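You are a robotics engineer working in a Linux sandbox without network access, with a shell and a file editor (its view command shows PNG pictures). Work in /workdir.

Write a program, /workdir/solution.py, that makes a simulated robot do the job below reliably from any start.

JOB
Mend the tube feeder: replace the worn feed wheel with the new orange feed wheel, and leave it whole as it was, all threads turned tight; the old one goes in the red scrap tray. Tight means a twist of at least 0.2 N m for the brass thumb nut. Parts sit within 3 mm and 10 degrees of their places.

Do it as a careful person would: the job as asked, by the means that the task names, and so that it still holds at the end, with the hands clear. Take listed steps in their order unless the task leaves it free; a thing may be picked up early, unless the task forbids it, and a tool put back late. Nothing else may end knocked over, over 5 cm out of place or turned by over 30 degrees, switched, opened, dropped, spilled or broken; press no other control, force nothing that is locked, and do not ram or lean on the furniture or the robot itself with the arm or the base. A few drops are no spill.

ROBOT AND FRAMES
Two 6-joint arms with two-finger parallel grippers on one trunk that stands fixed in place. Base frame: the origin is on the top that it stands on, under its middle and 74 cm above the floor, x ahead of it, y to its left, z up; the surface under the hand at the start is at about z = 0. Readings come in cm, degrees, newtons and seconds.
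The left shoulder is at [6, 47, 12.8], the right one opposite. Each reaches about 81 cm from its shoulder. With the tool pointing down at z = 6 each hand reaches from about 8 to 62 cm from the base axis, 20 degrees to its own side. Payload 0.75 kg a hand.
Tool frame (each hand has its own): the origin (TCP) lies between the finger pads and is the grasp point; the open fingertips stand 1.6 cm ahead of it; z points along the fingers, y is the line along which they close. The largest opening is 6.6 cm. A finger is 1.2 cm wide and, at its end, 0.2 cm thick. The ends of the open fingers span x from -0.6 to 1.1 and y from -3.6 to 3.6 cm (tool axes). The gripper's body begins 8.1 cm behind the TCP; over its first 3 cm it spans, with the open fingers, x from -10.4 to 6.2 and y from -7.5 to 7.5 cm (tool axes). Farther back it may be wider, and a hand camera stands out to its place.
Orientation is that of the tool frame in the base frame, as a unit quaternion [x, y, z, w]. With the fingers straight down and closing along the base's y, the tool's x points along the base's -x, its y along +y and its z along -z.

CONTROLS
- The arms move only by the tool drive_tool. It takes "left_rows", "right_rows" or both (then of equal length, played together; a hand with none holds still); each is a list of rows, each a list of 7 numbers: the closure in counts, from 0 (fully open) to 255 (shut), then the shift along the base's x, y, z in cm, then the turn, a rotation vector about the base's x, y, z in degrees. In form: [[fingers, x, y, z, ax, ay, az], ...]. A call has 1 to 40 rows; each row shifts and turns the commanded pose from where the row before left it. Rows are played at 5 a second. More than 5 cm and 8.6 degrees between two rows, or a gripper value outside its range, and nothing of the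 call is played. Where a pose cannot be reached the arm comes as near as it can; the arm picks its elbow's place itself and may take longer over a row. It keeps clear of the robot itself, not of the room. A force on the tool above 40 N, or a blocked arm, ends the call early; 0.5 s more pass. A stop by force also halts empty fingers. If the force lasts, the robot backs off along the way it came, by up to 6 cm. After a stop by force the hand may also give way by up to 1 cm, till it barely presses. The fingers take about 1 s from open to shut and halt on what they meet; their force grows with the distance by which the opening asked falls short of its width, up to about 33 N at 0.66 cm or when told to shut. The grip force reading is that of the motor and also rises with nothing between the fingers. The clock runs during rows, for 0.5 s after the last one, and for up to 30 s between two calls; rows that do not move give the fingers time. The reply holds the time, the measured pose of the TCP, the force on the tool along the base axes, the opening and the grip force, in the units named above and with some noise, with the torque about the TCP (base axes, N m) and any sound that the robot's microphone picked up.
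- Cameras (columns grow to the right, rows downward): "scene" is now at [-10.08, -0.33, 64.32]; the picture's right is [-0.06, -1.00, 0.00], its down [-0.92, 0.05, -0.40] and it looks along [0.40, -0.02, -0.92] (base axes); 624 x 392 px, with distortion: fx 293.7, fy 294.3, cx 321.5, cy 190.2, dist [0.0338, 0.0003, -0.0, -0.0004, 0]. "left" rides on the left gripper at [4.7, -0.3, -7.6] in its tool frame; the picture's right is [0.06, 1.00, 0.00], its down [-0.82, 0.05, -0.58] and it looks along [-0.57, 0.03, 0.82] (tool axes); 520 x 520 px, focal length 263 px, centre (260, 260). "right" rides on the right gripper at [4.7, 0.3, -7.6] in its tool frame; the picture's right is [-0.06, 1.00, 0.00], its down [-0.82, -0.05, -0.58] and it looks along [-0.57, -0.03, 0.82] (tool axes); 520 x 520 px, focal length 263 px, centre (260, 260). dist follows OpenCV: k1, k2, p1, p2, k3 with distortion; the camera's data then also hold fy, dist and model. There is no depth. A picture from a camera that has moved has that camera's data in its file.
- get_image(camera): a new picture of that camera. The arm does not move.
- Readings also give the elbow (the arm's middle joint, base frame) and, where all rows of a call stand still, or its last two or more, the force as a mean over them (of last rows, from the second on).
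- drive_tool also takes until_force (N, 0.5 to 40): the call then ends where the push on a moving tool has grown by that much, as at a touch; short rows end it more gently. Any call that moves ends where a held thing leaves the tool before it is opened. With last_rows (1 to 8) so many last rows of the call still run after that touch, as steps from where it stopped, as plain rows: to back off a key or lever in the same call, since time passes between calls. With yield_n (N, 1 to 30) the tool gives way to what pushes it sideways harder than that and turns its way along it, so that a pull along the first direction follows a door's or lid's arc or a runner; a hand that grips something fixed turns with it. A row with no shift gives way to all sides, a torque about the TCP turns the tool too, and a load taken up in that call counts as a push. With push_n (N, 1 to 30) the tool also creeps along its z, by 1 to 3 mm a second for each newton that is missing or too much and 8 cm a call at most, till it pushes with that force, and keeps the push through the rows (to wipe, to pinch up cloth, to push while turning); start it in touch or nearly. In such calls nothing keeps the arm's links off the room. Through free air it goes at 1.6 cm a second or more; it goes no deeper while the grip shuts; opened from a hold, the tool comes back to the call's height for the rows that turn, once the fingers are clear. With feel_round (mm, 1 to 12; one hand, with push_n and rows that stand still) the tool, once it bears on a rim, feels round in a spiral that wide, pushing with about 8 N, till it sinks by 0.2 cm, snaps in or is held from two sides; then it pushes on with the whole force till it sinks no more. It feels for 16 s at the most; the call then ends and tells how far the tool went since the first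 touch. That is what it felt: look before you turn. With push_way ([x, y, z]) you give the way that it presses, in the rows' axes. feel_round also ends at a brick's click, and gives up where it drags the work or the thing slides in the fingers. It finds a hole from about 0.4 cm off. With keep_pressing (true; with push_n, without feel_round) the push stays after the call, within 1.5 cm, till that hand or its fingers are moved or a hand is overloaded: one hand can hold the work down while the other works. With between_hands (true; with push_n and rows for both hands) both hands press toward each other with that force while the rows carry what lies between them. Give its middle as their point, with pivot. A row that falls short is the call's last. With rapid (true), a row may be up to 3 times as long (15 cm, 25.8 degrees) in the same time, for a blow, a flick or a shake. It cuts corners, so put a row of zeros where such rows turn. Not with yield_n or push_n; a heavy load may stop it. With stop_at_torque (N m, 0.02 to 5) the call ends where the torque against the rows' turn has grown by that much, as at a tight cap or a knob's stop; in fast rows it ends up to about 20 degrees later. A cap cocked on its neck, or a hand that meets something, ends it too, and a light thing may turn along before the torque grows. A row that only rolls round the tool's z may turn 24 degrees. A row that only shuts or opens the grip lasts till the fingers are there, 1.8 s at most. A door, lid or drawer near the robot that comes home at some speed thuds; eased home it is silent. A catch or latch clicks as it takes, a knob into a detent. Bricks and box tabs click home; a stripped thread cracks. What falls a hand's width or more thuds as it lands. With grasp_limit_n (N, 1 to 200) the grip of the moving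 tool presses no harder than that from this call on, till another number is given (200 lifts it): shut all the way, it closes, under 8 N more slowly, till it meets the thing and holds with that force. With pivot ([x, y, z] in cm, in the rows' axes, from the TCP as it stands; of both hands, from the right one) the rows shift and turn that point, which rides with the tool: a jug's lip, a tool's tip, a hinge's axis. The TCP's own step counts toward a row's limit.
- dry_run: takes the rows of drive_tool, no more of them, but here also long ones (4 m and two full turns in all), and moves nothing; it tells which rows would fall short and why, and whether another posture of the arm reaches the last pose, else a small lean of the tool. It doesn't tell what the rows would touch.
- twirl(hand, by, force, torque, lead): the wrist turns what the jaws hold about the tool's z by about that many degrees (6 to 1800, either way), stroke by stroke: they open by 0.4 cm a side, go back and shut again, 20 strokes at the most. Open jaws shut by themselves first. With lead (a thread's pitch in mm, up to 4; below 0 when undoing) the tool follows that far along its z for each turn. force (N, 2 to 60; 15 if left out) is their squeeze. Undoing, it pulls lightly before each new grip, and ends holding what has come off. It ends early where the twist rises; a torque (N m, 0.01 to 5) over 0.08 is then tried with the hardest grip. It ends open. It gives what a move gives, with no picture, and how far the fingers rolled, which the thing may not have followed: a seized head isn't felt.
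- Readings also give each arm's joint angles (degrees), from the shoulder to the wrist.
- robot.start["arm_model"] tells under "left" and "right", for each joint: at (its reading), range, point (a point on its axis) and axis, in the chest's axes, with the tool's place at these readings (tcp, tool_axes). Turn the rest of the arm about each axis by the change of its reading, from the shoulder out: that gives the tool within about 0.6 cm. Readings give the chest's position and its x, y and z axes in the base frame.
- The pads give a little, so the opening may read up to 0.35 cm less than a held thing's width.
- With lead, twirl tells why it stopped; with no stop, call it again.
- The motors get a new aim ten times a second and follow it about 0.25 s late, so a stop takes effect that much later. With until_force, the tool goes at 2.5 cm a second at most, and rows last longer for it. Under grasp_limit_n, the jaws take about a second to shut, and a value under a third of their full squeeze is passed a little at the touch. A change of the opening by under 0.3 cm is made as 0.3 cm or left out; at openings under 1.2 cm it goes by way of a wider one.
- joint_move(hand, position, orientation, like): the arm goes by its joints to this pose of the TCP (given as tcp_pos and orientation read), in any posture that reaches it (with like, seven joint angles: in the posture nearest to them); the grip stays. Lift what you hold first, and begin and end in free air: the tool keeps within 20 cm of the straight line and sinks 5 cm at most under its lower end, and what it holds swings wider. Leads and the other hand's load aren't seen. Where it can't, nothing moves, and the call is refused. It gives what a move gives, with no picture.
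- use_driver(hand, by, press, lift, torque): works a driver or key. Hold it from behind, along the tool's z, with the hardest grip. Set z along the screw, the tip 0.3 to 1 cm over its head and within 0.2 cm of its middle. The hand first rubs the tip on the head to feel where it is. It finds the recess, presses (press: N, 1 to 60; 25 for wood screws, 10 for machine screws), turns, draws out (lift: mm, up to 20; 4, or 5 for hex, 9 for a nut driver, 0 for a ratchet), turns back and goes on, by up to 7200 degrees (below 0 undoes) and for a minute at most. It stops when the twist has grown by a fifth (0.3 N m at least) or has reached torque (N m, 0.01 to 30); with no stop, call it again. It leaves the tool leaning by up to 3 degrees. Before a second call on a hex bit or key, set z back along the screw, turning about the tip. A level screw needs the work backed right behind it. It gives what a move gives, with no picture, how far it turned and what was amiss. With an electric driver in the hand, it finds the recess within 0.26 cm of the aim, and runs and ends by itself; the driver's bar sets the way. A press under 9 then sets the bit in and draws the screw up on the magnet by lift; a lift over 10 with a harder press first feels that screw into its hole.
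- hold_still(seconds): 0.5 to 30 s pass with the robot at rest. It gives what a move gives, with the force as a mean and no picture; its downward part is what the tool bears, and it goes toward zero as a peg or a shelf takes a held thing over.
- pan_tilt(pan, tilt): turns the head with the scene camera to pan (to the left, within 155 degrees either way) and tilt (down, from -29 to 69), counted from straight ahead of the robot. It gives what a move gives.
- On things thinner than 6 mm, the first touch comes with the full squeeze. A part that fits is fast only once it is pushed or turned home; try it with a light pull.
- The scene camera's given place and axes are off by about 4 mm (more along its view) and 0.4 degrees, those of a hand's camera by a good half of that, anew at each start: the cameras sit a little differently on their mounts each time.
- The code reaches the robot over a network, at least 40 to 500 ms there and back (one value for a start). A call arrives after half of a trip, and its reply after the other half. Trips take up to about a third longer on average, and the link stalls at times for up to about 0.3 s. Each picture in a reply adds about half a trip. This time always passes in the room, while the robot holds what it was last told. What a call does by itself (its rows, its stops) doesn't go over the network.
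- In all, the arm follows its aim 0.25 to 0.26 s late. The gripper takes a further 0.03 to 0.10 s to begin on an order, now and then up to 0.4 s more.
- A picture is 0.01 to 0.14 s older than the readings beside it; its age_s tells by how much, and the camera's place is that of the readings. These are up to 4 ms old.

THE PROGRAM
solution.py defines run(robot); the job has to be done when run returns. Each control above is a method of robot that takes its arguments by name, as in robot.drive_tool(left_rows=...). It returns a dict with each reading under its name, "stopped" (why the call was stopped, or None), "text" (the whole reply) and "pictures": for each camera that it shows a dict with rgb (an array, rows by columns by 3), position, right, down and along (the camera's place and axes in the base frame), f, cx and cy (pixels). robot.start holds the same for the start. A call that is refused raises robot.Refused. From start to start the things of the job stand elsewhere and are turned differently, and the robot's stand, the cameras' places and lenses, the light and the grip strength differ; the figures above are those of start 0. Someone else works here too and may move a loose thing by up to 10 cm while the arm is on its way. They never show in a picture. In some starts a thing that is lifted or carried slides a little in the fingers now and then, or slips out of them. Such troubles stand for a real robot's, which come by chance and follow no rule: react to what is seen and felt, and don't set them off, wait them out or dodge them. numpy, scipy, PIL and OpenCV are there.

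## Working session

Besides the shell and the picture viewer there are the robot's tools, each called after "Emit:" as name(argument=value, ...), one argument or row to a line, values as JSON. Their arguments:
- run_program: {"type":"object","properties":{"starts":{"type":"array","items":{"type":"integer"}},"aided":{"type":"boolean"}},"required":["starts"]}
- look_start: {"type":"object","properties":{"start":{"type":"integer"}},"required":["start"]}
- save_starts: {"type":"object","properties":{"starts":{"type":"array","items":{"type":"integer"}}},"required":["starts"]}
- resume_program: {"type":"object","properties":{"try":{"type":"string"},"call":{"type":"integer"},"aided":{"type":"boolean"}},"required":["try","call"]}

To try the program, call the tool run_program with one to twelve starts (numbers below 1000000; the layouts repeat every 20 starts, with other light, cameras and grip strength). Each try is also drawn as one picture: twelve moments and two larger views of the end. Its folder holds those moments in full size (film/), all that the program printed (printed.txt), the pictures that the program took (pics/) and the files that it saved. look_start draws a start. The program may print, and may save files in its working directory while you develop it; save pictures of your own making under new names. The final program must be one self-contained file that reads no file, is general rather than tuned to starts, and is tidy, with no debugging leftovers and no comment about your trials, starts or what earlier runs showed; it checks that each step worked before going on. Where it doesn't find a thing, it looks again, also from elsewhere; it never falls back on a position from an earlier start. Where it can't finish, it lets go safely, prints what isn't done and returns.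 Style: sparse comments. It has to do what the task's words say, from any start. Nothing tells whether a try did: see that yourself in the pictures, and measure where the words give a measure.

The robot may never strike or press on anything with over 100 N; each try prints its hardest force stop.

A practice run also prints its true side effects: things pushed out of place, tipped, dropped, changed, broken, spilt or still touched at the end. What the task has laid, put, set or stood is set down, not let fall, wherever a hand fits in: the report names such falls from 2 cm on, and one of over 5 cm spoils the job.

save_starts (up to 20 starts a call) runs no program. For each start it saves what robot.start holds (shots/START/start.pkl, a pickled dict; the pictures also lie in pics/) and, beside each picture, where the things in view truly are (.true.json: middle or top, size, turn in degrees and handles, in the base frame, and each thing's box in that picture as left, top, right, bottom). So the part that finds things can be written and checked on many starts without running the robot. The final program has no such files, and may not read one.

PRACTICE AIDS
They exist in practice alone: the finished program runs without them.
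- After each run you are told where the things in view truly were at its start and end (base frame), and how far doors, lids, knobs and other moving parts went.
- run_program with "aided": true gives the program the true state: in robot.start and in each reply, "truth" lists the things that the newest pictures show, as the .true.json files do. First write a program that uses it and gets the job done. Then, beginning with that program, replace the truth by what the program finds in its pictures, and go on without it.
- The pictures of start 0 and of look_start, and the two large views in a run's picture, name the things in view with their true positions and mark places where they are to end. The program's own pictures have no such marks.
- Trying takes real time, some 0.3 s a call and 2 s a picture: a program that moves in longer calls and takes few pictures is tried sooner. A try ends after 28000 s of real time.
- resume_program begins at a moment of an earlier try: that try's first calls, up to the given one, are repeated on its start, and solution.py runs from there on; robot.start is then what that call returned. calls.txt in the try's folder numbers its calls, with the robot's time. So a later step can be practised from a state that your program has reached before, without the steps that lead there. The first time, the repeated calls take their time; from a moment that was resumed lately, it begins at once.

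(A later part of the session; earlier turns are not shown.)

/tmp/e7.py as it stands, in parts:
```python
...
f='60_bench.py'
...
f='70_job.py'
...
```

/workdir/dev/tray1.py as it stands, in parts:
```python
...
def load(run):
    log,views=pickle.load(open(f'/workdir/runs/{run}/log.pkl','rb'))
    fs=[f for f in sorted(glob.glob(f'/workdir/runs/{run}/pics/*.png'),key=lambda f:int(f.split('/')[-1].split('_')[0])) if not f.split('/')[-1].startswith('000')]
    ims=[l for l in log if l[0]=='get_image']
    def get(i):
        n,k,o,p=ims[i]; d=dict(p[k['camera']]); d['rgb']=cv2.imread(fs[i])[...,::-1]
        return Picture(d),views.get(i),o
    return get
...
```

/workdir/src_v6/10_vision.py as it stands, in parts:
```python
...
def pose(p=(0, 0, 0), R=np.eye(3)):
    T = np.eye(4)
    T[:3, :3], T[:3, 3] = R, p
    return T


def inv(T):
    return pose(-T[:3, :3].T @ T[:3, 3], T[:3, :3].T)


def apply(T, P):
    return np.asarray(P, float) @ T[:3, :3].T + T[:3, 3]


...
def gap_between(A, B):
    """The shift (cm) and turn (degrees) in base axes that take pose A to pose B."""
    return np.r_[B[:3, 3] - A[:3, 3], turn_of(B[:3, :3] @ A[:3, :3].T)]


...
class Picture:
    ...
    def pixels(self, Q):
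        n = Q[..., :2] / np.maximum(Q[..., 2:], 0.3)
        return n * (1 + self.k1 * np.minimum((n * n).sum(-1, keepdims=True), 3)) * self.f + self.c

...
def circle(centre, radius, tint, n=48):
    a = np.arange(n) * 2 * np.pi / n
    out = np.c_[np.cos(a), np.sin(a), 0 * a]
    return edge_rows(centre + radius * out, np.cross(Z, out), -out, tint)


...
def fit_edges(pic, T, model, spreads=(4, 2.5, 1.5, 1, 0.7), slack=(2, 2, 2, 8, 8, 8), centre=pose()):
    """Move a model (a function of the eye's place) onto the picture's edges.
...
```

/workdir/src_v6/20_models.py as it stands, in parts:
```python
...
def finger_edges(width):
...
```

```bash
cd /workdir; grep -n "mount" runs/041_start102/log.txt runs/041_start105/log.txt; grep -h "mount" runs/0{21,22,31,37}_start*/log.txt | cut -c1-120 | head -60; sed -n 1,30p runs/041_start102/log.txt | cut -c1-200; cat dev/show.py
```

```text
runs/041_start102/log.txt:14:[6 p2] mount left 0.9 [ 0.13 -0.34  0.03 -0.04 -0.    0.09]
runs/041_start102/log.txt:20:[15 p5] mount right 0.45 [ 0.13  0.    0.04  0.02  0.   -0.02]
runs/041_start102/log.txt:22:[17 p6] mount right 0.58 [ 0.12 -0.08  0.1   0.04  0.03 -0.01]
runs/041_start102/log.txt:975:[734 p144] drive_tool STOPPED stopped in row 14 (right hand): the torque grew by the amount asked; the commanded pose is now the measured one
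runs/041_start102/log.txt:1044:[828 p153] drive_tool STOPPED stopped in row 11 (right hand): the torque grew by the amount asked; the commanded pose is now the measured one
runs/041_start102/log.txt:1721:[1375 p258] drive_tool STOPPED stopped in row 12 (right hand): the torque grew by the amount asked; the commanded pose is now the measured one
runs/041_start102/log.txt:1725:[1396 p259] drive_tool STOPPED stopped in row 11 (right hand): the torque grew by the amount asked; the commanded pose is now the measured one
runs/041_start102/log.txt:1729:[1418 p260] drive_tool STOPPED stopped in row 4 (right hand): the torque grew by the amount asked; the commanded pose is now the measured one
runs/041_start102/log.txt:1733:[1438 p261] drive_tool STOPPED stopped in row 5 (right hand): the torque grew by the amount asked; the commanded pose is now the measured one
runs/041_start102/log.txt:1737:[1458 p262] drive_tool STOPPED stopped in row 13 (right hand): the torque grew by the amount asked; the commanded pose is now the measured one
runs/041_start105/log.txt:13:[6 p2] mount left 0.95 [-0.01 -0.17 -0.42 -0.    0.02 -0.07]
runs/041_start105/log.txt:19:[15 p5] mount right 0.93 [-0.23 -0.03  0.1  -0.02 -0.    0.09]
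runs/041_start105/log.txt:653:[525 p90] drive_tool STOPPED stopped in row 10 (right hand): the torque grew by the amount asked; the commanded pose is now the measured one
runs/041_start105/log.txt:717:[633 p101] drive_tool STOPPED stopped in row 10 (left hand): the torque grew by the amount asked; the commanded pose is now the measured one
[6 p2] mount left 0.96 [ 0.2   0.04  0.05 -0.09  0.04  0.06]
[15 p5] mount right 0.95 [ 0.27 -0.06 -0.09  0.08  0.03 -0.01]
[537 p94] drive_tool STOPPED stopped in row 10 (right hand): the torque grew by the amount asked; the commanded pose is 
[625 p105] drive_tool STOPPED stopped in row 9 (left hand): the torque grew by the amount asked; the commanded pose is n
[6 p2] mount left 0.97 [-0.42  0.    0.31  0.02 -0.03 -0.07]
[15 p5] mount right 0.99 [ 0.19  0.3  -0.46  0.    0.   -0.06]
[482 p86] drive_tool STOPPED stopped in row 10 (right hand): the torque grew by the amount asked; the commanded pose is 
[601 p99] drive_tool STOPPED stopped in row 8 (left hand): the torque grew by the amount asked; the commanded pose is no
[6 p2] mount left 0.94 [-0.04 -0.25  0.12 -0.02  0.01  0.  ]
[15 p5] mount right 0.93 [ 0.27  0.23 -0.71  0.11 -0.   -0.12]
[502 p87] drive_tool STOPPED stopped in row 10 (right hand): the torque grew by the amount asked; the commanded pose is 
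[596 p98] drive_tool STOPPED stopped in row 10 (left hand): the torque grew by the amount asked; the commanded pose is n
[6 p2] mount left 0.96 [ 0.39 -0.31 -0.22 -0.09  0.07  0.09]
[15 p5] mount right 0.95 [-0.11 -0.07 -0.57  0.13  0.04 -0.11]
[482 p86] drive_tool STOPPED stopped in row 10 (right hand): the torque grew by the amount asked; the commanded pose is 
[588 p98] drive_tool STOPPED stopped in row 9 (left hand): the torque grew by the amount asked; the commanded pose is no
[6 p2] mount left 0.7 [ 0.39 -0.33 -0.11 -0.01  0.02  0.12]
[15 p5] mount right 0.97 [ 0.24  0.19 -0.34 -0.11  0.02  0.16]
[529 p88] drive_tool STOPPED stopped in row 10 (right hand): the torque grew by the amount asked; the commanded pose is 
[618 p99] drive_tool STOPPED stopped in row 10 (left hand): the torque grew by the amount asked; the commanded pose is n
[6 p2] mount left 0.94 [ 0.12 -0.1  -0.14  0.06  0.04 -0.08]
[15 p5] mount right 0.96 [ 0.2  -0.02 -0.44  0.13  0.03 -0.1 ]
[519 p91] drive_tool STOPPED stopped in row 6 (right hand): the torque grew by the amount asked; the commanded pose is n
[606 p102] drive_tool STOPPED stopped in row 10 (left hand): the torque grew by the amount asked; the commanded pose is 
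[6 p2] mount left 0.95 [-0.24 -0.09  0.24  0.01  0.03 -0.04]
[15 p5] mount right 0.94 [ 0.22  0.45 -0.18 -0.05  0.03  0.05]
[542 p96] drive_tool STOPPED stopped in row 10 (left hand): the torque grew by the amount asked; the commanded pose is n
[648 p107] drive_tool STOPPED stopped in row 10 (left hand): the torque grew by the amount asked; the commanded pose is 
[6 p2] mount left 0.91 [-0.31 -0.28 -0.02  0.06  0.03 -0.1 ]
[15 p5] mount right 0.97 [-0.12  0.12 -0.07 -0.06 -0.01  0.07]
[473 p88] drive_tool STOPPED stopped in row 10 (right hand): the torque grew by the amount asked; the commanded pose is 
[567 p99] drive_tool STOPPED stopped in row 10 (left hand): the torque grew by the amount asked; the commanded pose is n
[6 p2] mount left 0.98 [-0.22  0.15  0.15 -0.01 -0.04 -0.06]
[15 p5] mount right 0.94 [ 0.    0.16 -0.33  0.11  0.04 -0.08]
[475 p86] drive_tool STOPPED stopped in row 10 (right hand): the torque grew by the amount asked; the commanded pose is 
[568 p98] drive_tool STOPPED stopped in row 10 (left hand): the torque grew by the amount asked; the commanded pose is n
[6 p2] mount left 0.95 [ 0.19 -0.25 -0.23  0.03  0.02 -0.07]
[15 p5] mount right 0.93 [ 0.27  0.21 -0.67 -0.05  0.03 -0.  ]
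[598 p104] drive_tool STOPPED stopped in row 10 (right hand): the torque grew by the amount asked; the commanded pose is
[707 p115] drive_tool STOPPED stopped in row 10 (right hand): the torque grew by the amount asked; the commanded pose is
[6 p2] mount left 0.91 [-0.01 -0.03  0.01 -0.03  0.04  0.05]
[15 p5] mount right 0.97 [-0.56  0.06  0.19  0.05 -0.01 -0.  ]
[484 p87] drive_tool STOPPED stopped in row 10 (right hand): the torque grew by the amount asked; the commanded pose is 
[579 p98] drive_tool STOPPED stopped in row 10 (left hand): the torque grew by the amount asked; the commanded pose is n
[6 p2] mount left 0.95 [ 0.24 -0.11 -0.35  0.11  0.02 -0.21]
[15 p5] mount right 0.98 [-0.23 -0.15  0.02  0.05 -0.01  0.01]
[483 p89] drive_tool STOPPED stopped in row 9 (right hand): the torque grew by the amount asked; the commanded pose is n
[571 p100] drive_tool STOPPED stopped in row 10 (left hand): the torque grew by the amount asked; the commanded pose is 
[6 p2] mount left 0.95 [-0.23  0.27  0.08  0.06  0.03 -0.21]
[15 p5] mount right 0.93 [ 0.14  0.04 -0.43 -0.09  0.02  0.09]
[679 p129] drive_tool STOPPED stopped in row 10 (right hand): the torque grew by the amount asked; the commanded pose is
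[776 p140] drive_tool STOPPED stopped in row 9 (left hand): the torque grew by the amount asked; the commanded pose is n
[6 p2] mount left 0.94 [-0.02 -0.13 -0.03  0.03  0.01 -0.1 ]
[15 p5] mount right 0.77 [-0.07 -0.09 -0.27 -0.13 -0.05  0.13]
[530 p87] drive_tool STOPPED stopped in row 10 (right hand): the torque grew by the amount asked; the commanded pose is 
[639 p98] drive_tool STOPPED stopped in row 10 (left hand): the torque grew by the amount asked; the commanded pose is n
[6 p2] mount left 0.94 [ 0.53  0.01 -0.27 -0.09  0.    0.03]
[15 p5] mount right 0.96 [ 0.18  0.09 -0.25  0.07 -0.01 -0.01]
[480 p87] drive_tool STOPPED stopped in row 10 (right hand): the torque grew by the amount asked; the commanded pose is 
[588 p99] drive_tool STOPPED stopped in row 10 (left hand): the torque grew by the amount asked; the commanded pose is n
[4 p0] feeder 0.82 [12.41 -0.03  0.  ] 0.5 [-0.14 -0.72] -2.3
[5 p1] leaflet None (array([37.24, -9.33,  0.  ]), -13)
[5 p1]   find orange 1.0 0.9 144 [ 9.41 21.91  0.91] -25.6
[5 p1]   find orange 0.2 0.07 11 [ 9.29 18.67  0.98] 26.9
[5 p1] stock new wheel 1.5 [ 9.41 21.91  0.91] -26
[5 p1]   find red 0.88 0.72 90 [ 14.42 -26.92   1.61] 1.0
[5 p1]   find red 0.27 0.12 14 [ 15.05 -19.76   1.51] 93.8
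[5 p1]   find red 0.3 0.1 12 [  7.08 -25.08   1.53] 84.7
[5 p1]   find red 0.55 0.46 58 [ 15.32 -27.95   1.55] 90.2
[5 p1]   find red 0.33 0.19 24 [ 14.51 -19.79   1.53] 178.3
[5 p1]   find red 0.29 0.04 4 [  7.1  -24.99   1.52] 163.2
[5 p1] stock scrap tray 12 [ 14.42 -26.92   1.61] 1
[5 p1] stock unseen []
[6 p2] mount left 0.9 [ 0.13 -0.34  0.03 -0.04 -0.    0.09]
[7 p2] travel left [12.41  4.97 19.  ] 0 via [19.8 35.2 26.5] [12.4  5.  26.5]
[9 p3] look left True 0.92 503 [-0.98 -0.99  0.11 -2.57 -2.54 -3.04] at [-1.28  4.05 18.59] 0 
[10 p3] travel left [12.41  3.97 17.  ] -50 via [11.1  4.  18.6] [12.4  4.  18.6]
[12 p4] look left True 0.91 415 [-0.03 -0.02 -0.03 -0.12  0.    0.03] at [-0.23  4.15 16.83] -50 
[13 p4] travel left [20. 35. 26.] 0 via [12.2  4.1 26. ] [20. 35. 26.]
[15 p5] mount right 0.45 [ 0.13  0.    0.04  0.02  0.   -0.02]
[15 p5] gauge trouble
[17 p6] mount right 0.58 [ 0.12 -0.08  0.1   0.04  0.03 -0.01]
[18 p6] travel right [12.41 -4.03 17.  ] 50 via [ 16.8 -35.1  26.2] [12.4 -4.  26.2]
[20 p7] look right True 0.84 444 [-1.26  0.27  0.47  0.64 -0.25  0.08] at [-1.46 -3.79 17.19] 50 
[21 p7] travel right [12.41 -7.03 21.  ] -20 via [11.  -3.8 21. ] [12.4 -7.  21. ]
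[23 p8] look right True 0.87 407 [ 0.12  0.4   0.08 -0.15 -0.17 -0.07] at [ 0.15 -6.59 20.94] -20 
[24 p8] travel right [ 20. -35.  26.] 0 via [12.6 -6.7 26. ] [ 20. -35.  26.]
[25 p8] ==== bring left thumb nut feeder -> table robot 49s real 55s
[26 p9]   find orange 1.0 0.9 145 [ 9.41 21.91  0.91] -25.0
[26 p9]   find orange 1.0 0.9 144 [ 9.41 21.91  0.91] -25.0
import sys,glob,cv2,numpy as np
run=sys.argv[1]; sel=sys.argv[2]; cols=int(sys.argv[3]) if len(sys.argv)>3 else 3
crop=eval(sys.argv[4]) if len(sys.argv)>4 else (0,520,0,520,1)
fs=[f for f in sorted(glob.glob(f'/workdir/runs/{run}/pics/*.png'),key=lambda f:int(f.split('/')[-1].split('_')[0])) if not f.split('/')[-1].startswith('000')]
print(len(fs)); idx=eval(sel); ims=[]
for i in idx:
    im=cv2.imread(fs[i])
    if 'scene' in fs[i]: im=cv2.resize(im[:,116:508],(520,520))
    else: im=im[::-1,::-1]
    im=im[crop[0]:crop[1],crop[2]:crop[3]]; im=cv2.resize((255*(im/255.)**.8).astype(np.uint8),None,fx=crop[4],fy=crop[4],interpolation=cv2.INTER_CUBIC if crop[4]>1 else cv2.INTER_AREA)
    cv2.putText(im,f'{i}:'+fs[i].split('/')[-1][:-4],(4,16),0,.5,(0,255,255)); ims.append(im)
while len(ims)%cols: ims.append(0*ims[0])
cv2.imwrite('/workdir/view/a.png',np.vstack([np.hstack(ims[i:i+cols]) for i in range(0,len(ims),cols)]))
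```

```bash
cd /workdir; cat src/10_vision.py; grep -n "def finger_edges" -A42 src/20_models.py; grep -n "def mask_fingers" -A22 src/*.py
```

```text
"""Mends the tube feeder: nuts, bridge and spacer off, the worn wheel into the tray, the new wheel on, all back."""
from collections import namedtuple
from contextlib import suppress
from functools import lru_cache
from itertools import chain, product

import cv2
import numpy as np
from scipy.spatial.transform import Rotation

X, Y, Z = np.eye(3)
DOWN = np.diag([-1.0, 1.0, -1.0])
norm = np.linalg.norm


def turn(degrees):
    return Rotation.from_rotvec(np.radians(degrees)).as_matrix()


def turn_of(R):
    return np.degrees(Rotation.from_matrix(R).as_rotvec())


def pose(p=(0, 0, 0), R=np.eye(3)):
    T = np.eye(4)
    T[:3, :3], T[:3, 3] = R, p
    return T


def inv(T):
    return pose(-T[:3, :3].T @ T[:3, 3], T[:3, :3].T)


def apply(T, P):
    return np.asarray(P, float) @ T[:3, :3].T + T[:3, 3]


def wrap(angle, period=360.0):
    return (angle + period / 2) % period - period / 2


def yaw_of(T):
    return np.degrees(np.arctan2(-T[0, 1], T[1, 1]))


def tilt_of(T):
    return np.degrees(np.arccos(np.clip(T[2, 2], -1, 1)))


def lean_of(tool):
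    return 180 - tilt_of(tool)


def spun(T, degrees):
    return T @ pose(R=turn(degrees * Z))


def raised(T, by):
    return pose(by * Z) @ T


def level(T, z=None):
    """The nearest upright pose."""
    return pose((*T[:2, 3], T[2, 3] if z is None else z), turn(yaw_of(T) * Z))


def upright(p, yaw):
    """The pose of a tool that points straight down."""
    return pose(p, turn(yaw * Z) @ DOWN)


def gap_between(A, B):
    """The shift (cm) and turn (degrees) in base axes that take pose A to pose B."""
    return np.r_[B[:3, 3] - A[:3, 3], turn_of(B[:3, :3] @ A[:3, :3].T)]


def moved(T, gap):
    return pose(T[:3, 3] + gap[:3], turn(gap[3:]) @ T[:3, :3])


def apart(A, B):
    return norm(A[:2, 3] - B[:2, 3])


def alike(A, B, degrees=10):
    return apart(A, B) < 1 and norm(gap_between(A, B)[3:]) < degrees


# ---------------------------------------------------------------- pictures and edge fitting

Fit = namedtuple("Fit", "pose share count doubt")


class Picture:
    def __init__(self, data):
        self.rgb = np.ascontiguousarray(data["rgb"][..., :3])
        self.soft = cv2.GaussianBlur(self.rgb.astype(np.float32), (0, 0), 0.7)
        self.f = np.array([data["f"], data.get("fy", data["f"])])
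        self.c = np.array([data["cx"], data["cy"]]) - 0.5
        self.k1 = data["dist"][0] if "dist" in data else 0.0
        u, _, v = np.linalg.svd(np.array([data["right"], data["down"], data["along"]]).T)
        self.given = pose(data["position"], u @ v)
        self.free = np.zeros(self.rgb.shape[:2], np.uint8)
        self.free[3:-3, 3:-3] = 1

    def pixels(self, Q):
        n = Q[..., :2] / np.maximum(Q[..., 2:], 0.3)
        return n * (1 + self.k1 * np.minimum((n * n).sum(-1, keepdims=True), 3)) * self.f + self.c

    def rays(self, uv):
        d = n = (np.asarray(uv, float) - self.c) / self.f
        for _ in range(4):
            n = d / (1 + self.k1 * (n * n).sum(-1, keepdims=True))
        return np.concatenate([n, np.ones_like(n[..., :1])], -1)

    def shows(self, uv):
        h, w = self.free.shape
        u = np.clip(np.rint(uv[..., 0]), 0, w - 1).astype(int)
        v = np.clip(np.rint(uv[..., 1]), 0, h - 1).astype(int)
        return self.free[v, u] > 0

    def colours(self, uv):
        flat = uv.reshape(len(uv), -1, 2).astype(np.float32)
        out = cv2.remap(self.soft, flat, None, cv2.INTER_LINEAR, borderMode=cv2.BORDER_REPLICATE)
        return out.reshape(uv.shape[:-1] + (3,))


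def edge_rows(P, along, inward, tint):
    """One row an edge point: place, direction, the way into the face, the colour that grows that way."""
    P = np.atleast_2d(P)
    return np.hstack([np.broadcast_to(np.asarray(a, float), P.shape) for a in (P, along, inward, tint)])


def line(a, b, inward, tint, gap=0.3):
    a, b = np.asarray(a, float), np.asarray(b, float)
    n = max(1, int(norm(b - a) / gap))
    s = (np.arange(n)[:, None] + 0.5) / n
    return edge_rows(a + s * (b - a), (b - a) / norm(b - a), inward, tint)


def circle(centre, radius, tint, n=48):
    a = np.arange(n) * 2 * np.pi / n
    out = np.c_[np.cos(a), np.sin(a), 0 * a]
    return edge_rows(centre + radius * out, np.cross(Z, out), -out, tint)


def polygon(corners, tint, gap=0.3):
    corners = np.asarray(corners, float)
    return np.vstack([line(a, b, np.cross(Z, b - a) / norm(b - a), tint, gap)
                      for a, b in zip(corners, np.roll(corners, -1, 0))])


def hexagon(centre, radius, yaw=0.0):
    a = np.radians(yaw + 60 * np.arange(6))
    return centre + radius * np.c_[np.cos(a), np.sin(a), 0 * a]


def rectangle(x, y, z):
    return [(x, y, z), (-x, y, z), (-x, -y, z), (x, -y, z)]


def flanks(a, b, radius, eye, tint, gap=0.3):
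    """The two outlines of a cylinder from a to b."""
    a, b = np.asarray(a, float), np.asarray(b, float)
    axis = (b - a) / norm(b - a)
    v = eye - a - (eye - a) @ axis * axis
    c = min(radius / max(norm(v), 1e-6), 1.0)
    v = v / max(norm(v), 1e-6)
    outs = [c * v + s * np.sqrt(1 - c * c) * np.cross(axis, v) for s in (-1, 1)]
    return np.vstack([line(a + radius * o, b + radius * o, -o, tint, gap) for o in outs])


def hidden(P, eye, boxes=(), rods=()):
    """Which points lie behind boxes (low, high) or upright rods (x, y, radius, foot, top)."""
    d = eye - P
    d = d / norm(d, axis=1, keepdims=True)
    d[np.abs(d) < 1e-9] = 1e-9
    out = np.zeros(len(P), bool)
    for low, high in boxes:
        a, b = (np.add(low, 0.02) - P) / d, (np.subtract(high, 0.02) - P) / d
        out |= np.maximum(np.minimum(a, b).max(1), 0.03) < np.maximum(a, b).min(1)
    for x, y, radius, foot, top in rods:
        q = P[:, :2] - (x, y)
        a, b = (d[:, :2] ** 2).sum(1), (q * d[:, :2]).sum(1)
        root = np.sqrt(np.maximum(b * b - a * ((q * q).sum(1) - (radius - 0.02) ** 2), 0))
        lo, hi = (foot + 0.02 - P[:, 2]) / d[:, 2], (top - 0.02 - P[:, 2]) / d[:, 2]
        enter = np.maximum(np.maximum((-b - root) / a, np.minimum(lo, hi)), 0.03)
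        out |= enter < np.minimum((-b + root) / a, np.maximum(lo, hi))
    return out


def project_edges(pic, T, E):
    """The rows that show in the picture, with their pixels and inward normals; T is model to camera."""
    Q = apply(T, E[:, :3])
    uv = pic.pixels(Q)
    t = pic.pixels(apply(T, E[:, :3] + 0.01 * E[:, 3:6])) - uv
    w = pic.pixels(apply(T, E[:, :3] + 0.01 * E[:, 6:9])) - uv
    n = np.c_[-t[:, 1], t[:, 0]] / np.maximum(norm(t, axis=1, keepdims=True), 1e-9)
    n *= np.where((n * w).sum(1, keepdims=True) < 0, -1, 1)
    keep = (Q[:, 2] > 2) & pic.shows(uv)
    return E[keep], uv[keep], n[keep]


def edge_profiles(pic, E, uv, n, reach):
    s = np.arange(-reach - 2, reach + 3.0)
    t = np.c_[n[:, 1], -n[:, 0]]
    across, along = s[:, None, None] * n[:, None, None], np.array([-1.2, 0, 1.2])[:, None] * t[:, None, None]
    colour = pic.colours(uv[:, None, None] + across + along).mean(2)
    slope = (colour[:, 2:] - colour[:, :-2]) / 2
    tinted = (slope * E[:, None, 9:]).sum(2)
    plain = ~E[:, 9:].any(1)
    tinted[plain] = norm(slope[plain], axis=2) / 1.73
    return tinted


def match_edges(pic, E, uv, n, spread):
    """For each edge point, the offset along its normal to the best edge nearby, and its strength."""
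    reach = int(2.5 * spread + 1.5)
    g = edge_profiles(pic, E, uv, n, reach)
    a, b, c = g[:, :-2], g[:, 1:-1], g[:, 2:]
    offset = np.arange(-reach, reach + 1) + np.clip((c - a) / np.maximum(2 * (2 * b - a - c), 1e-6), -0.5, 0.5)
    merit = np.where((b >= a) & (b >= c), np.maximum(b - 2, 0), 0) * np.exp(-0.5 * (offset / (1.5 * spread)) ** 2)
    i, k = np.arange(len(E)), merit.argmax(1)
    return offset[i, k], np.where(merit[i, k] > 0, np.minimum((b[i, k] - 2) / 8, 1), 0)


def fit_edges(pic, T, model, spreads=(4, 2.5, 1.5, 1, 0.7), slack=(2, 2, 2, 8, 8, 8), centre=pose()):
    """Move a model (a function of the eye's place) onto the picture's edges.

    slack: how far it may shift (cm) and turn (degrees), about and along the axes of centre, a pose in the model.
    Returns the model-to-camera pose, the share of edge points that fit, their number and the pose's covariance.
    """
    prior, stiff = T, np.diag(1 / np.square(slack))
    moves = [centre @ moved(pose(), 0.01 * a) @ inv(centre) for a in np.eye(6)]
    for spread in spreads:
        E, uv, n = project_edges(pic, T, model(inv(T)[:3, 3]))
        if len(E) < 8:
            return Fit(T, 0.0, 0.0, np.linalg.inv(stiff))
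        offset, strength = match_edges(pic, E, uv, n, spread)
        goal = uv + n * offset[:, None]
        J = np.array([((pic.pixels(apply(T @ m, E[:, :3])) - uv) * n).sum(1) for m in moves]).T / 0.01
        for _ in range(3):
            r = ((goal - pic.pixels(apply(T, E[:, :3]))) * n).sum(1)
            w = 0.3 * strength / (1 + (r / spread) ** 2) ** 2 / spread ** 2
            D = inv(prior @ centre) @ T @ centre
            away = np.r_[D[:3, 3], turn_of(D[:3, :3])]
            doubt = np.linalg.inv(J.T @ (J * w[:, None]) + stiff)
            step = doubt @ (J.T @ (w * r) - stiff @ away)
            T = T @ centre @ pose(step[:3], turn(step[3:])) @ inv(centre)
    r = ((goal - pic.pixels(apply(T, E[:, :3]))) * n).sum(1)
    count = float((np.minimum(2 * strength, 1) * np.exp(-0.5 * (r / 0.8) ** 2)).sum())
    return Fit(T, count / len(E), count, doubt)


def best_of(fits):
    return max(fits, key=lambda fit: fit.count)


def search_edges(pic, T, model, reach=44, rolls=(-9, -6, -3, 0, 3, 6, 9), scales=(0.94, 1, 1.06), keep=3):
    """Likely model-to-camera poses, from sliding the model's edges over the picture."""
    small = cv2.resize(cv2.GaussianBlur(pic.soft, (0, 0), 1.0), None, fx=0.5, fy=0.5, interpolation=cv2.INTER_AREA)
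    gx, gy = (cv2.Sobel(small, cv2.CV_32F, *d, scale=1 / 8) for d in ((1, 0), (0, 1)))
    free = cv2.resize(pic.free, small.shape[1::-1], interpolation=cv2.INTER_NEAREST)
    m = reach // 2
    maps = {}

    def response(tint, way):
        if (tint, way) not in maps:
            a = way * np.pi / 6
            along, across = ((gx * c + gy * s) @ np.float32(tint)
                             for c, s in ((np.cos(a), np.sin(a)), (-np.sin(a), np.cos(a))))
            g = np.clip((along - np.abs(across) - 1) / 8, 0, 1).astype(np.float32) * free
            g = cv2.GaussianBlur(cv2.dilate(g, np.ones((3, 3), np.uint8)), (0, 0), 0.8)
            maps[tint, way] = np.pad(g - cv2.blur(g, (21, 21)), 2 * m)
        return maps[tint, way]

    E = model(inv(T)[:3, 3])
    E = E[E[:, 9:].any(1)]
    E = project_edges(pic, T, E)[0]
    if len(E) < 8:
        return []
    middle = apply(T, E[:, :3]).mean(0)
    found = []
    for roll in rolls:
        for scale in scales:
            S = pose(middle * (scale - 1)) @ pose(R=turn(roll * middle / norm(middle))) @ T
            rows, uv, n = project_edges(pic, S, E)
            total = np.zeros((2 * m + 1, 2 * m + 1), np.float32)
            ways = np.rint(np.arctan2(n[:, 1], n[:, 0]) * 6 / np.pi).astype(int) % 12
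            for row, (u, v), way in zip(rows, np.rint((uv - 0.5) / 2).astype(int) + m, ways):
                total += response(tuple(row[9:]), way)[v:v + 2 * m + 1, u:u + 2 * m + 1]
            v, u = np.unravel_index(total.argmax(), total.shape)
            a, b = middle / norm(middle), pic.rays(pic.pixels(middle) + 2.0 * np.array([u - m, v - m]))
            found.append((total[v, u], pose(R=turn(np.degrees(np.cross(a, b / norm(b))))) @ S))
    return [S for _, S in sorted(found, key=lambda x: -x[0])[:keep]]
16:def finger_edges(width):
17-    rows = []
18-    for side in (1, -1):
19-        near, far, knee, heel = (FINGER + (0, width / 2, 0)) * (1, side, 1)
20-        rows += [line(near + 0.1 * (far - near), near + 0.9 * (far - near), side * Y, DARK, 0.12),
21-                 line(far + 0.03 * (knee - far), far + 0.8 * (knee - far), side * Y, DARK, 0.2),
22-                 line(near + 0.03 * (heel - near), near + 0.7 * (heel - near), -X, DARK, 0.17)]
23-    return np.vstack(rows)
24-
25-
26-def mask_out(pic, T, points, margin):
27-    Q = apply(T, points)
28-    a, b = Q[Q[:, 2] > 1][:, None], Q[Q[:, 2] <= 1]
29-    if not len(a):
30-        return
31-    cuts = a + (b - a) * (a[..., 2:] - 1) / (a[..., 2:] - b[:, 2:])
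32-    hull = cv2.convexHull(np.rint(pic.pixels(np.vstack([a[:, 0], cuts.reshape(-1, 3)]))).astype(np.int32))
33-    cv2.fillConvexPoly(pic.free, hull, 0)
34-    cv2.polylines(pic.free, [hull], True, 0, 2 * margin)
35-
36-
37-def mask_fingers(pic, mount, width):
38-    for side in (1, -1):
39-        for hull in FINGER_HULLS:
40-            mask_out(pic, inv(mount), (np.array(hull) + (0, width / 2, 0)) * (1, side, 1), 4)
41-
42-
43-# The feeder's frame: origin on the table under its middle, y along the bridge, the motor toward +x.
44-POST, SHAFT, DECK, PLATE = 8.0, 2.3, 5.0, 0.77
45-MIDDLE = pose(6 * Z)
46-BODY = [((-4.15, -9.66, 4.6), (4.15, 9.66, DECK)), ((-4, -9.5, 0), (4, 9.5, 4.7)), ((4, -6.4, 0.5), (11, -2.6, 4.3)),
47-        ((2.9, -0.38, 5), (4.1, 0.38, 6.3)), ((-4.1, -0.38, 5), (-2.9, 0.38, 6.3))]
48-
49-
50-def feeder_edges(eye, good, parts):
51-    """good: the y of the wheel that stays; parts: the loose parts that are on the feeder."""
52-    rows = [polygon(rectangle(4.153, 9.665, DECK), METAL), flanks((6, -4.5, 2.37), (9.5, -4.5, 2.37), 2.08, eye, BLACK),
53-            circle((0, good, 7.6), 2.2, ORANGE), flanks((0, good, 7.7), (0, good, 9.1), 1.0, eye, DARK, 0.15)]
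54-    corners = np.array(rectangle(4.51, 11.81, 0.0))
55-    for a, b in zip(corners, np.roll(corners, -1, 0)):
56-        inward = np.cross(Z, b - a) / norm(b - a)
57-        facing = (eye - a) @ inward < 0
58-        rows.append(line(a, b, Z, BLACK) if facing else line(a + PLATE * Z, b + PLATE * Z, inward, BLACK))
src/20_models.py:37:def mask_fingers(pic, mount, width):
src/20_models.py-38-    for side in (1, -1):
src/20_models.py-39-        for hull in FINGER_HULLS:
src/20_models.py-40-            mask_out(pic, inv(mount), (np.array(hull) + (0, width / 2, 0)) * (1, side, 1), 4)
src/20_models.py-41-
src/20_models.py-42-
src/20_models.py-43-# The feeder's frame: origin on the table under its middle, y along the bridge, the motor toward +x.
src/20_models.py-44-POST, SHAFT, DECK, PLATE = 8.0, 2.3, 5.0, 0.77
src/20_models.py-45-MIDDLE = pose(6 * Z)
src/20_models.py-46-BODY = [((-4.15, -9.66, 4.6), (4.15, 9.66, DECK)), ((-4, -9.5, 0), (4, 9.5, 4.7)), ((4, -6.4, 0.5), (11, -2.6, 4.3)),
src/20_models.py-47-        ((2.9, -0.38, 5), (4.1, 0.38, 6.3)), ((-4.1, -0.38, 5), (-2.9, 0.38, 6.3))]
src/20_models.py-48-
src/20_models.py-49-
src/20_models.py-50-def feeder_edges(eye, good, parts):
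src/20_models.py-51-    """good: the y of the wheel that stays; parts: the loose parts that are on the feeder."""
src/20_models.py-52-    rows = [polygon(rectangle(4.153, 9.665, DECK), METAL), flanks((6, -4.5, 2.37), (9.5, -4.5, 2.37), 2.08, eye, BLACK),
src/20_models.py-53-            circle((0, good, 7.6), 2.2, ORANGE), flanks((0, good, 7.7), (0, good, 9.1), 1.0, eye, DARK, 0.15)]
src/20_models.py-54-    corners = np.array(rectangle(4.51, 11.81, 0.0))
src/20_models.py-55-    for a, b in zip(corners, np.roll(corners, -1, 0)):
src/20_models.py-56-        inward = np.cross(Z, b - a) / norm(b - a)
src/20_models.py-57-        facing = (eye - a) @ inward < 0
src/20_models.py-58-        rows.append(line(a, b, Z, BLACK) if facing else line(a + PLATE * Z, b + PLATE * Z, inward, BLACK))
src/20_models.py-59-    rows += [polygon(hexagon(np.array(p), 0.63), BRIGHT, 0.2) for p in rectangle(3.61, 10.91, 1.19)]
```

```bash
cd /workdir; sed -n 1,15p src/20_models.py; cat > /tmp/b.py <<'E'
import glob,json,sys,pickle
src=''.join(open(f).read() for f in sorted(glob.glob('/workdir/src/[1-4]*.py')))
exec(src)
run='041_start102'
log,views=pickle.load(open(f'/workdir/runs/{run}/log.pkl','rb'))
fs=[f for f in sorted(glob.glob(f'/workdir/runs/{run}/pics/*.png'),key=lambda f:int(f.split('/')[-1].split('_')[0])) if not f.split('/')[-1].startswith('000')]
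gi=[l for l in log if l[0]=='get_image']
ims=[]
for i in (5,6,7,8):
    name,k,o,p=gi[i]; side=k['camera']
    d=dict(p[side]); d['rgb']=cv2.imread(fs[i])[...,::-1]
    pic=Picture(d); read=pose(o[side+'_tcp_pos'],Rotation.from_quat(o[side+'_orientation']).as_matrix()); w=o[side+'_gripper_width']
    given=inv(read)@pic.given
    fit=fit_edges(pic, inv(given), lambda eye: finger_edges(w), (8, 5, 3, 2, 1, 0.7),(0.2, 0.2, 0.25, 0.15, 0.15, 0.15), pose(given[:3, 3]))
    print(i,w,round(fit.share,2),gap_between(given,inv(fit.pose)).round(2))
    im=(255*(pic.rgb[...,::-1]/255.)**.6).astype(np.uint8); im=cv2.resize(im,None,fx=2,fy=2,interpolation=cv2.INTER_CUBIC)
    for T,c in ((inv(given),(0,0,255)),(fit.pose,(0,255,0))):
        for u,v in pic.pixels(apply(T,finger_edges(w)[:,:3])): cv2.circle(im,(int(2*u+1),int(2*v+1)),1,c,-1)
    ims.append(im[440:1040])
cv2.imwrite('/workdir/view/a.png',np.vstack([np.hstack(ims[:2]),np.hstack(ims[2:])]))
E
python3 /tmp/b.py
```

```text
# ---------------------------------------------------------------- shapes (cm)

BRIGHT, DARK, PLAIN = (0.33, 0.33, 0.33), (-0.33, -0.33, -0.33), (0, 0, 0)
METAL, BLACK = (0.7, 0.15, 0.15), (0, -0.5, -0.5)
ORANGE, BRASS, RED = (0.8, 0, -0.8), (0.5, 0.3, -0.8), (0.6, -0.4, -0.4)

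FINGER = np.array([(0.91, 0.02, 1.64), (-0.08, 0.0, 1.55), (-2.6, 0.7, -5.3), (1.95, 2.6, -3.85)])
FINGER_HULLS = ([(0.91, 0, 1.66), (-0.1, 0, 1.58), (-2.8, 0.7, -5.8), (-2.2, 0.6, -6.6), (2.1, 0.8, -4.0),
                 (2.1, 3.0, -4.6), (-2.5, 3, -6)],
                [(2.15, 0.7, -3.7), (2.15, 3.9, -3.7), (2.6, 0.7, -4.6), (2.6, 3.9, -4.6), (-2.8, 0.7, -6.0),
                 (-2.8, 6, -6.0), (-2.8, 0.7, -7), (1.5, 0.7, -7), (1.5, 6, -6.5)])

Traceback (most recent call last):
  File "/tmp/b.py", line 12, in <module>
    pic=Picture(d); read=pose(o[side+'_tcp_pos'],Rotation.from_quat(o[side+'_orientation']).as_matrix()); w=o[side+'_gripper_width']
                              ~^^^^^^^^^^^^^^^^^
KeyError: 'right_tcp_pos'
```

View /workdir/view/a.png

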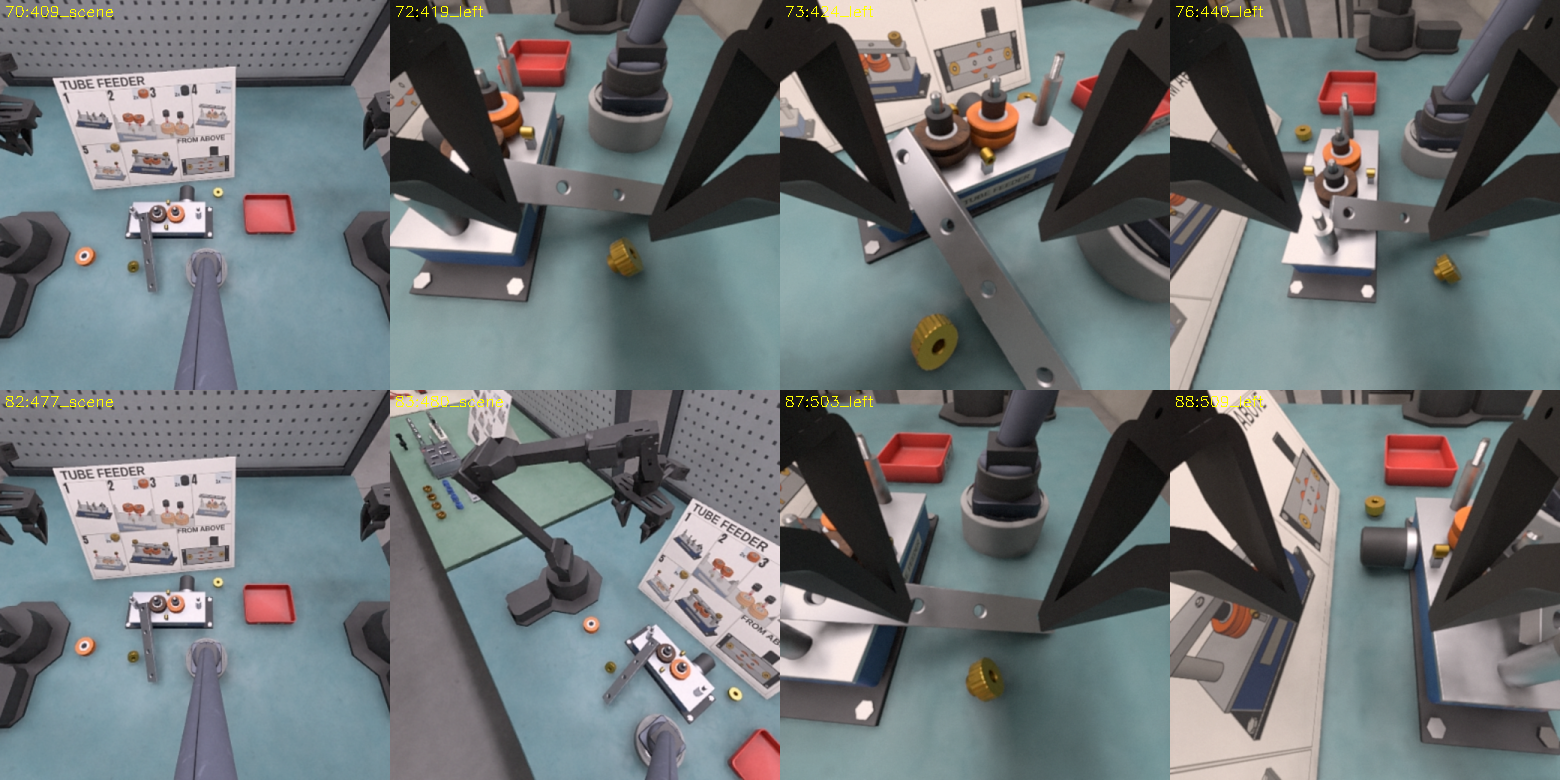

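```bash
cd /workdir; python3 - <<'E'
s=open('/tmp/b.py').read()
s=s.replace("gi=[l for l in log if l[0]=='get_image']","""gi=[];last={}
for l in log:
    if 'right_tcp_pos' in l[2]: last=l[2]
    if l[0]=='get_image': gi.append((l[0],l[1],last,l[3]))""")
open('/tmp/b.py','w').write(s)
E
python3 /tmp/b.py
```

```text
5 6.6 0.68 [ 0.3   0.04 -0.43  0.1   0.04 -0.16]
6 6.6 0.58 [ 0.12 -0.08  0.1   0.04  0.03 -0.01]
7 6.6 0.64 [ 0.3  -0.05 -0.39  0.09  0.03 -0.13]
8 6.6 0.66 [ 0.31  0.07 -0.4   0.07  0.02 -0.15]
```

View /workdir/view/a.png

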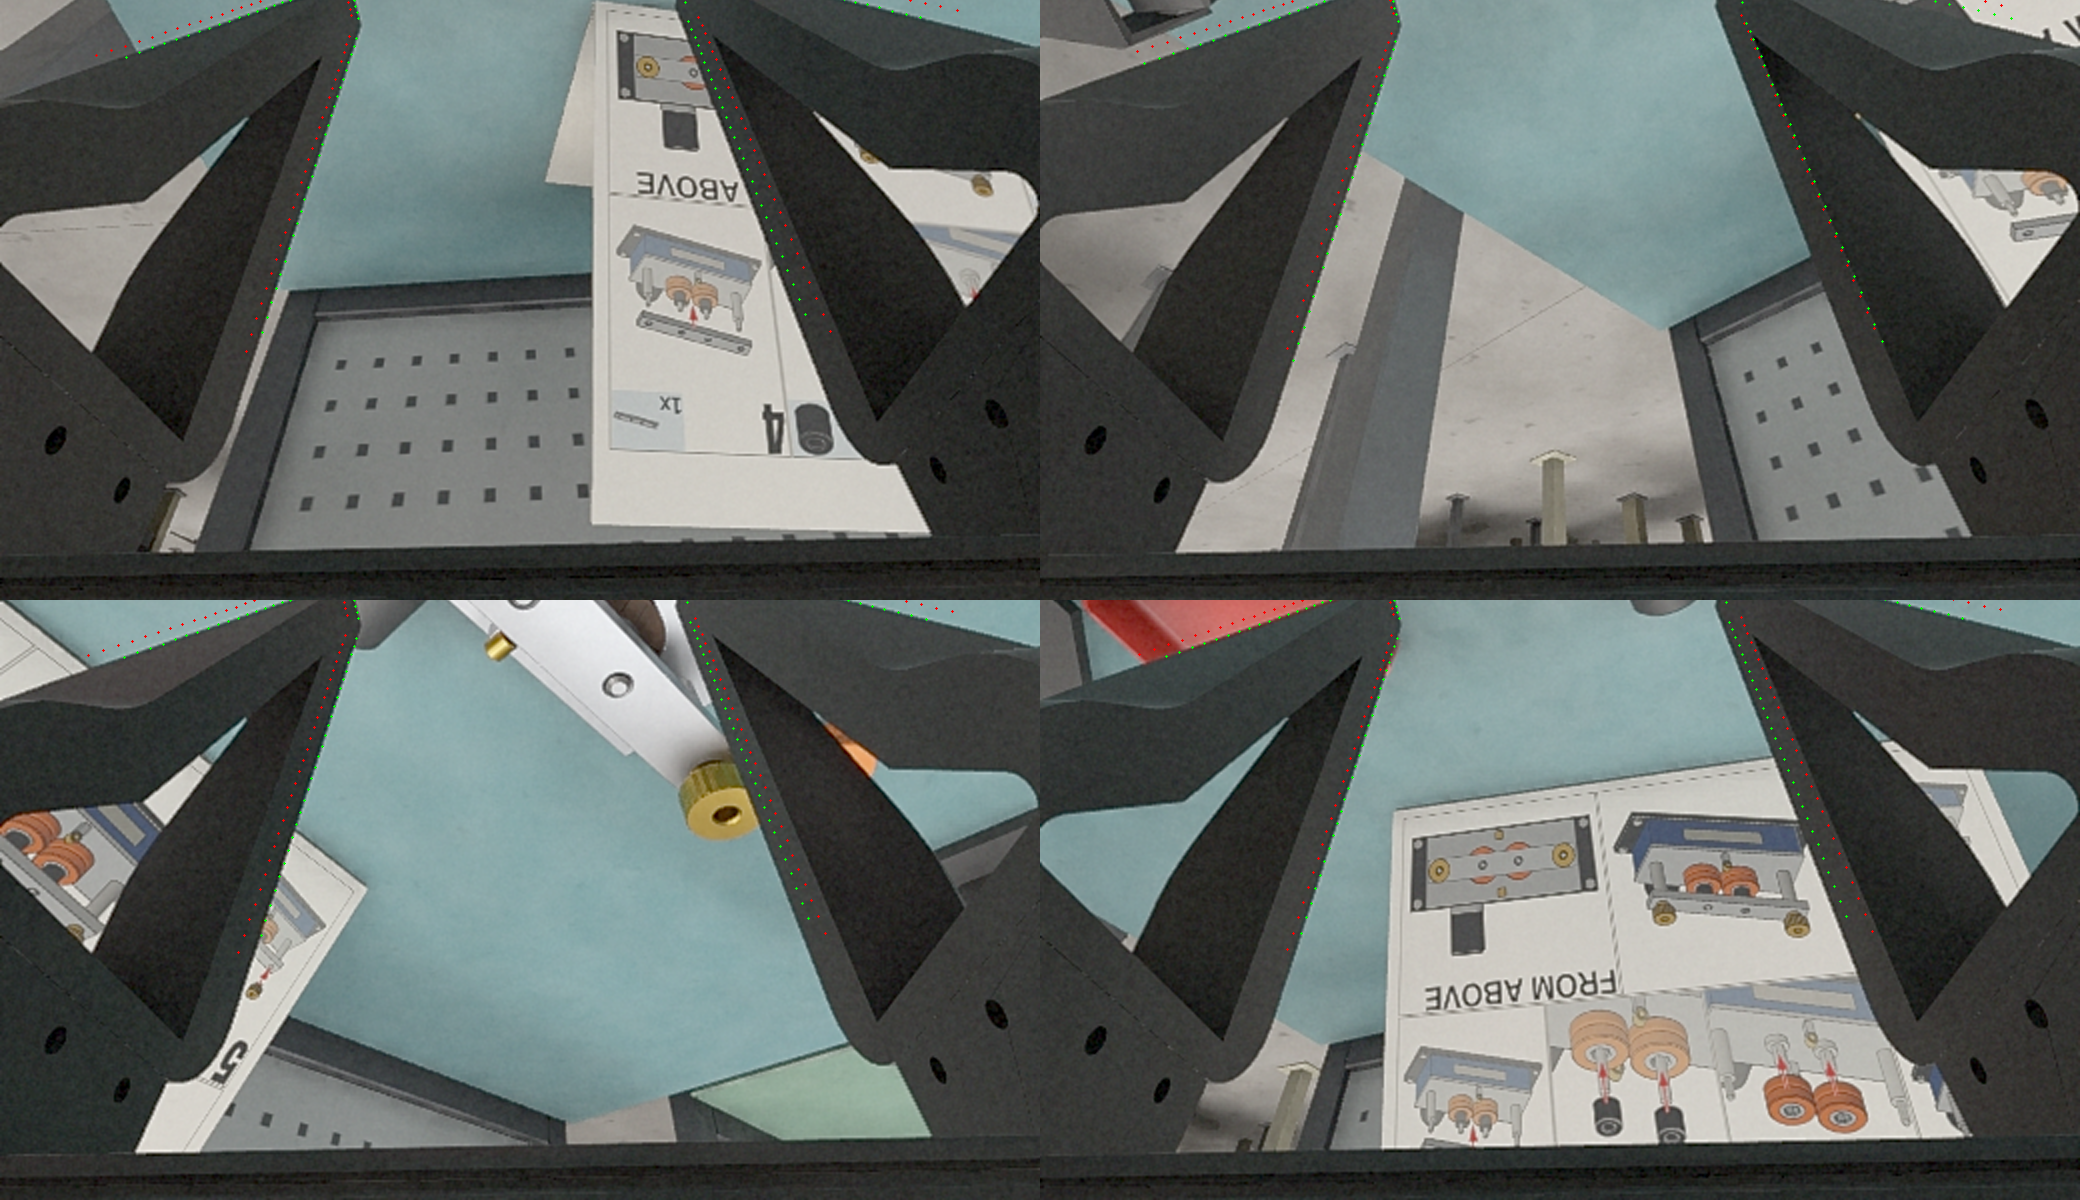

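Emit:
save_starts(
  starts=[102,200,201,202,203,204,205,206,207,208,209,210,211,212,213,214,215,216,217,218],
)

```text
shots/102: start.pkl, pics/000_scene.true.json, pics/000_right.true.json, pics/000_left.true.json
shots/200: start.pkl, pics/000_scene.true.json, pics/000_right.true.json, pics/000_left.true.json
shots/201: start.pkl, pics/000_scene.true.json, pics/000_right.true.json, pics/000_left.true.json
shots/202: start.pkl, pics/000_scene.true.json, pics/000_right.true.json, pics/000_left.true.json
shots/203: start.pkl, pics/000_scene.true.json, pics/000_right.true.json, pics/000_left.true.json
shots/204: start.pkl, pics/000_scene.true.json, pics/000_right.true.json, pics/000_left.true.json
shots/205: start.pkl, pics/000_scene.true.json, pics/000_right.true.json, pics/000_left.true.json
shots/206: start.pkl, pics/000_scene.true.json, pics/000_right.true.json, pics/000_left.true.json
shots/207: start.pkl, pics/000_scene.true.json, pics/000_right.true.json, pics/000_left.true.json
shots/208: start.pkl, pics/000_scene.true.json, pics/000_right.true.json, pics/000_left.true.json
shots/209: start.pkl, pics/000_scene.true.json, pics/000_right.true.json, pics/000_left.true.json
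shots/210: start.pkl, pics/000_scene.true.json, pics/000_right.true.json, pics/000_left.true.json
shots/211: start.pkl, pics/000_scene.true.json, pics/000_right.true.json, pics/000_left.true.json
shots/212: start.pkl, pics/000_scene.true.json, pics/000_right.true.json, pics/000_left.true.json
shots/213: start.pkl, pics/000_scene.true.json, pics/000_right.true.json, pics/000_left.true.json
shots/214: start.pkl, pics/000_scene.true.json, pics/000_right.true.json, pics/000_left.true.json
shots/215: start.pkl, pics/000_scene.true.json, pics/000_right.true.json, pics/000_left.true.json
shots/216: start.pkl, pics/000_scene.true.json, pics/000_right.true.json, pics/000_left.true.json
shots/217: start.pkl, pics/000_scene.true.json, pics/000_right.true.json, pics/000_left.true.json
shots/218: start.pkl, pics/000_scene.true.json, pics/000_right.true.json, pics/000_left.true.json
```

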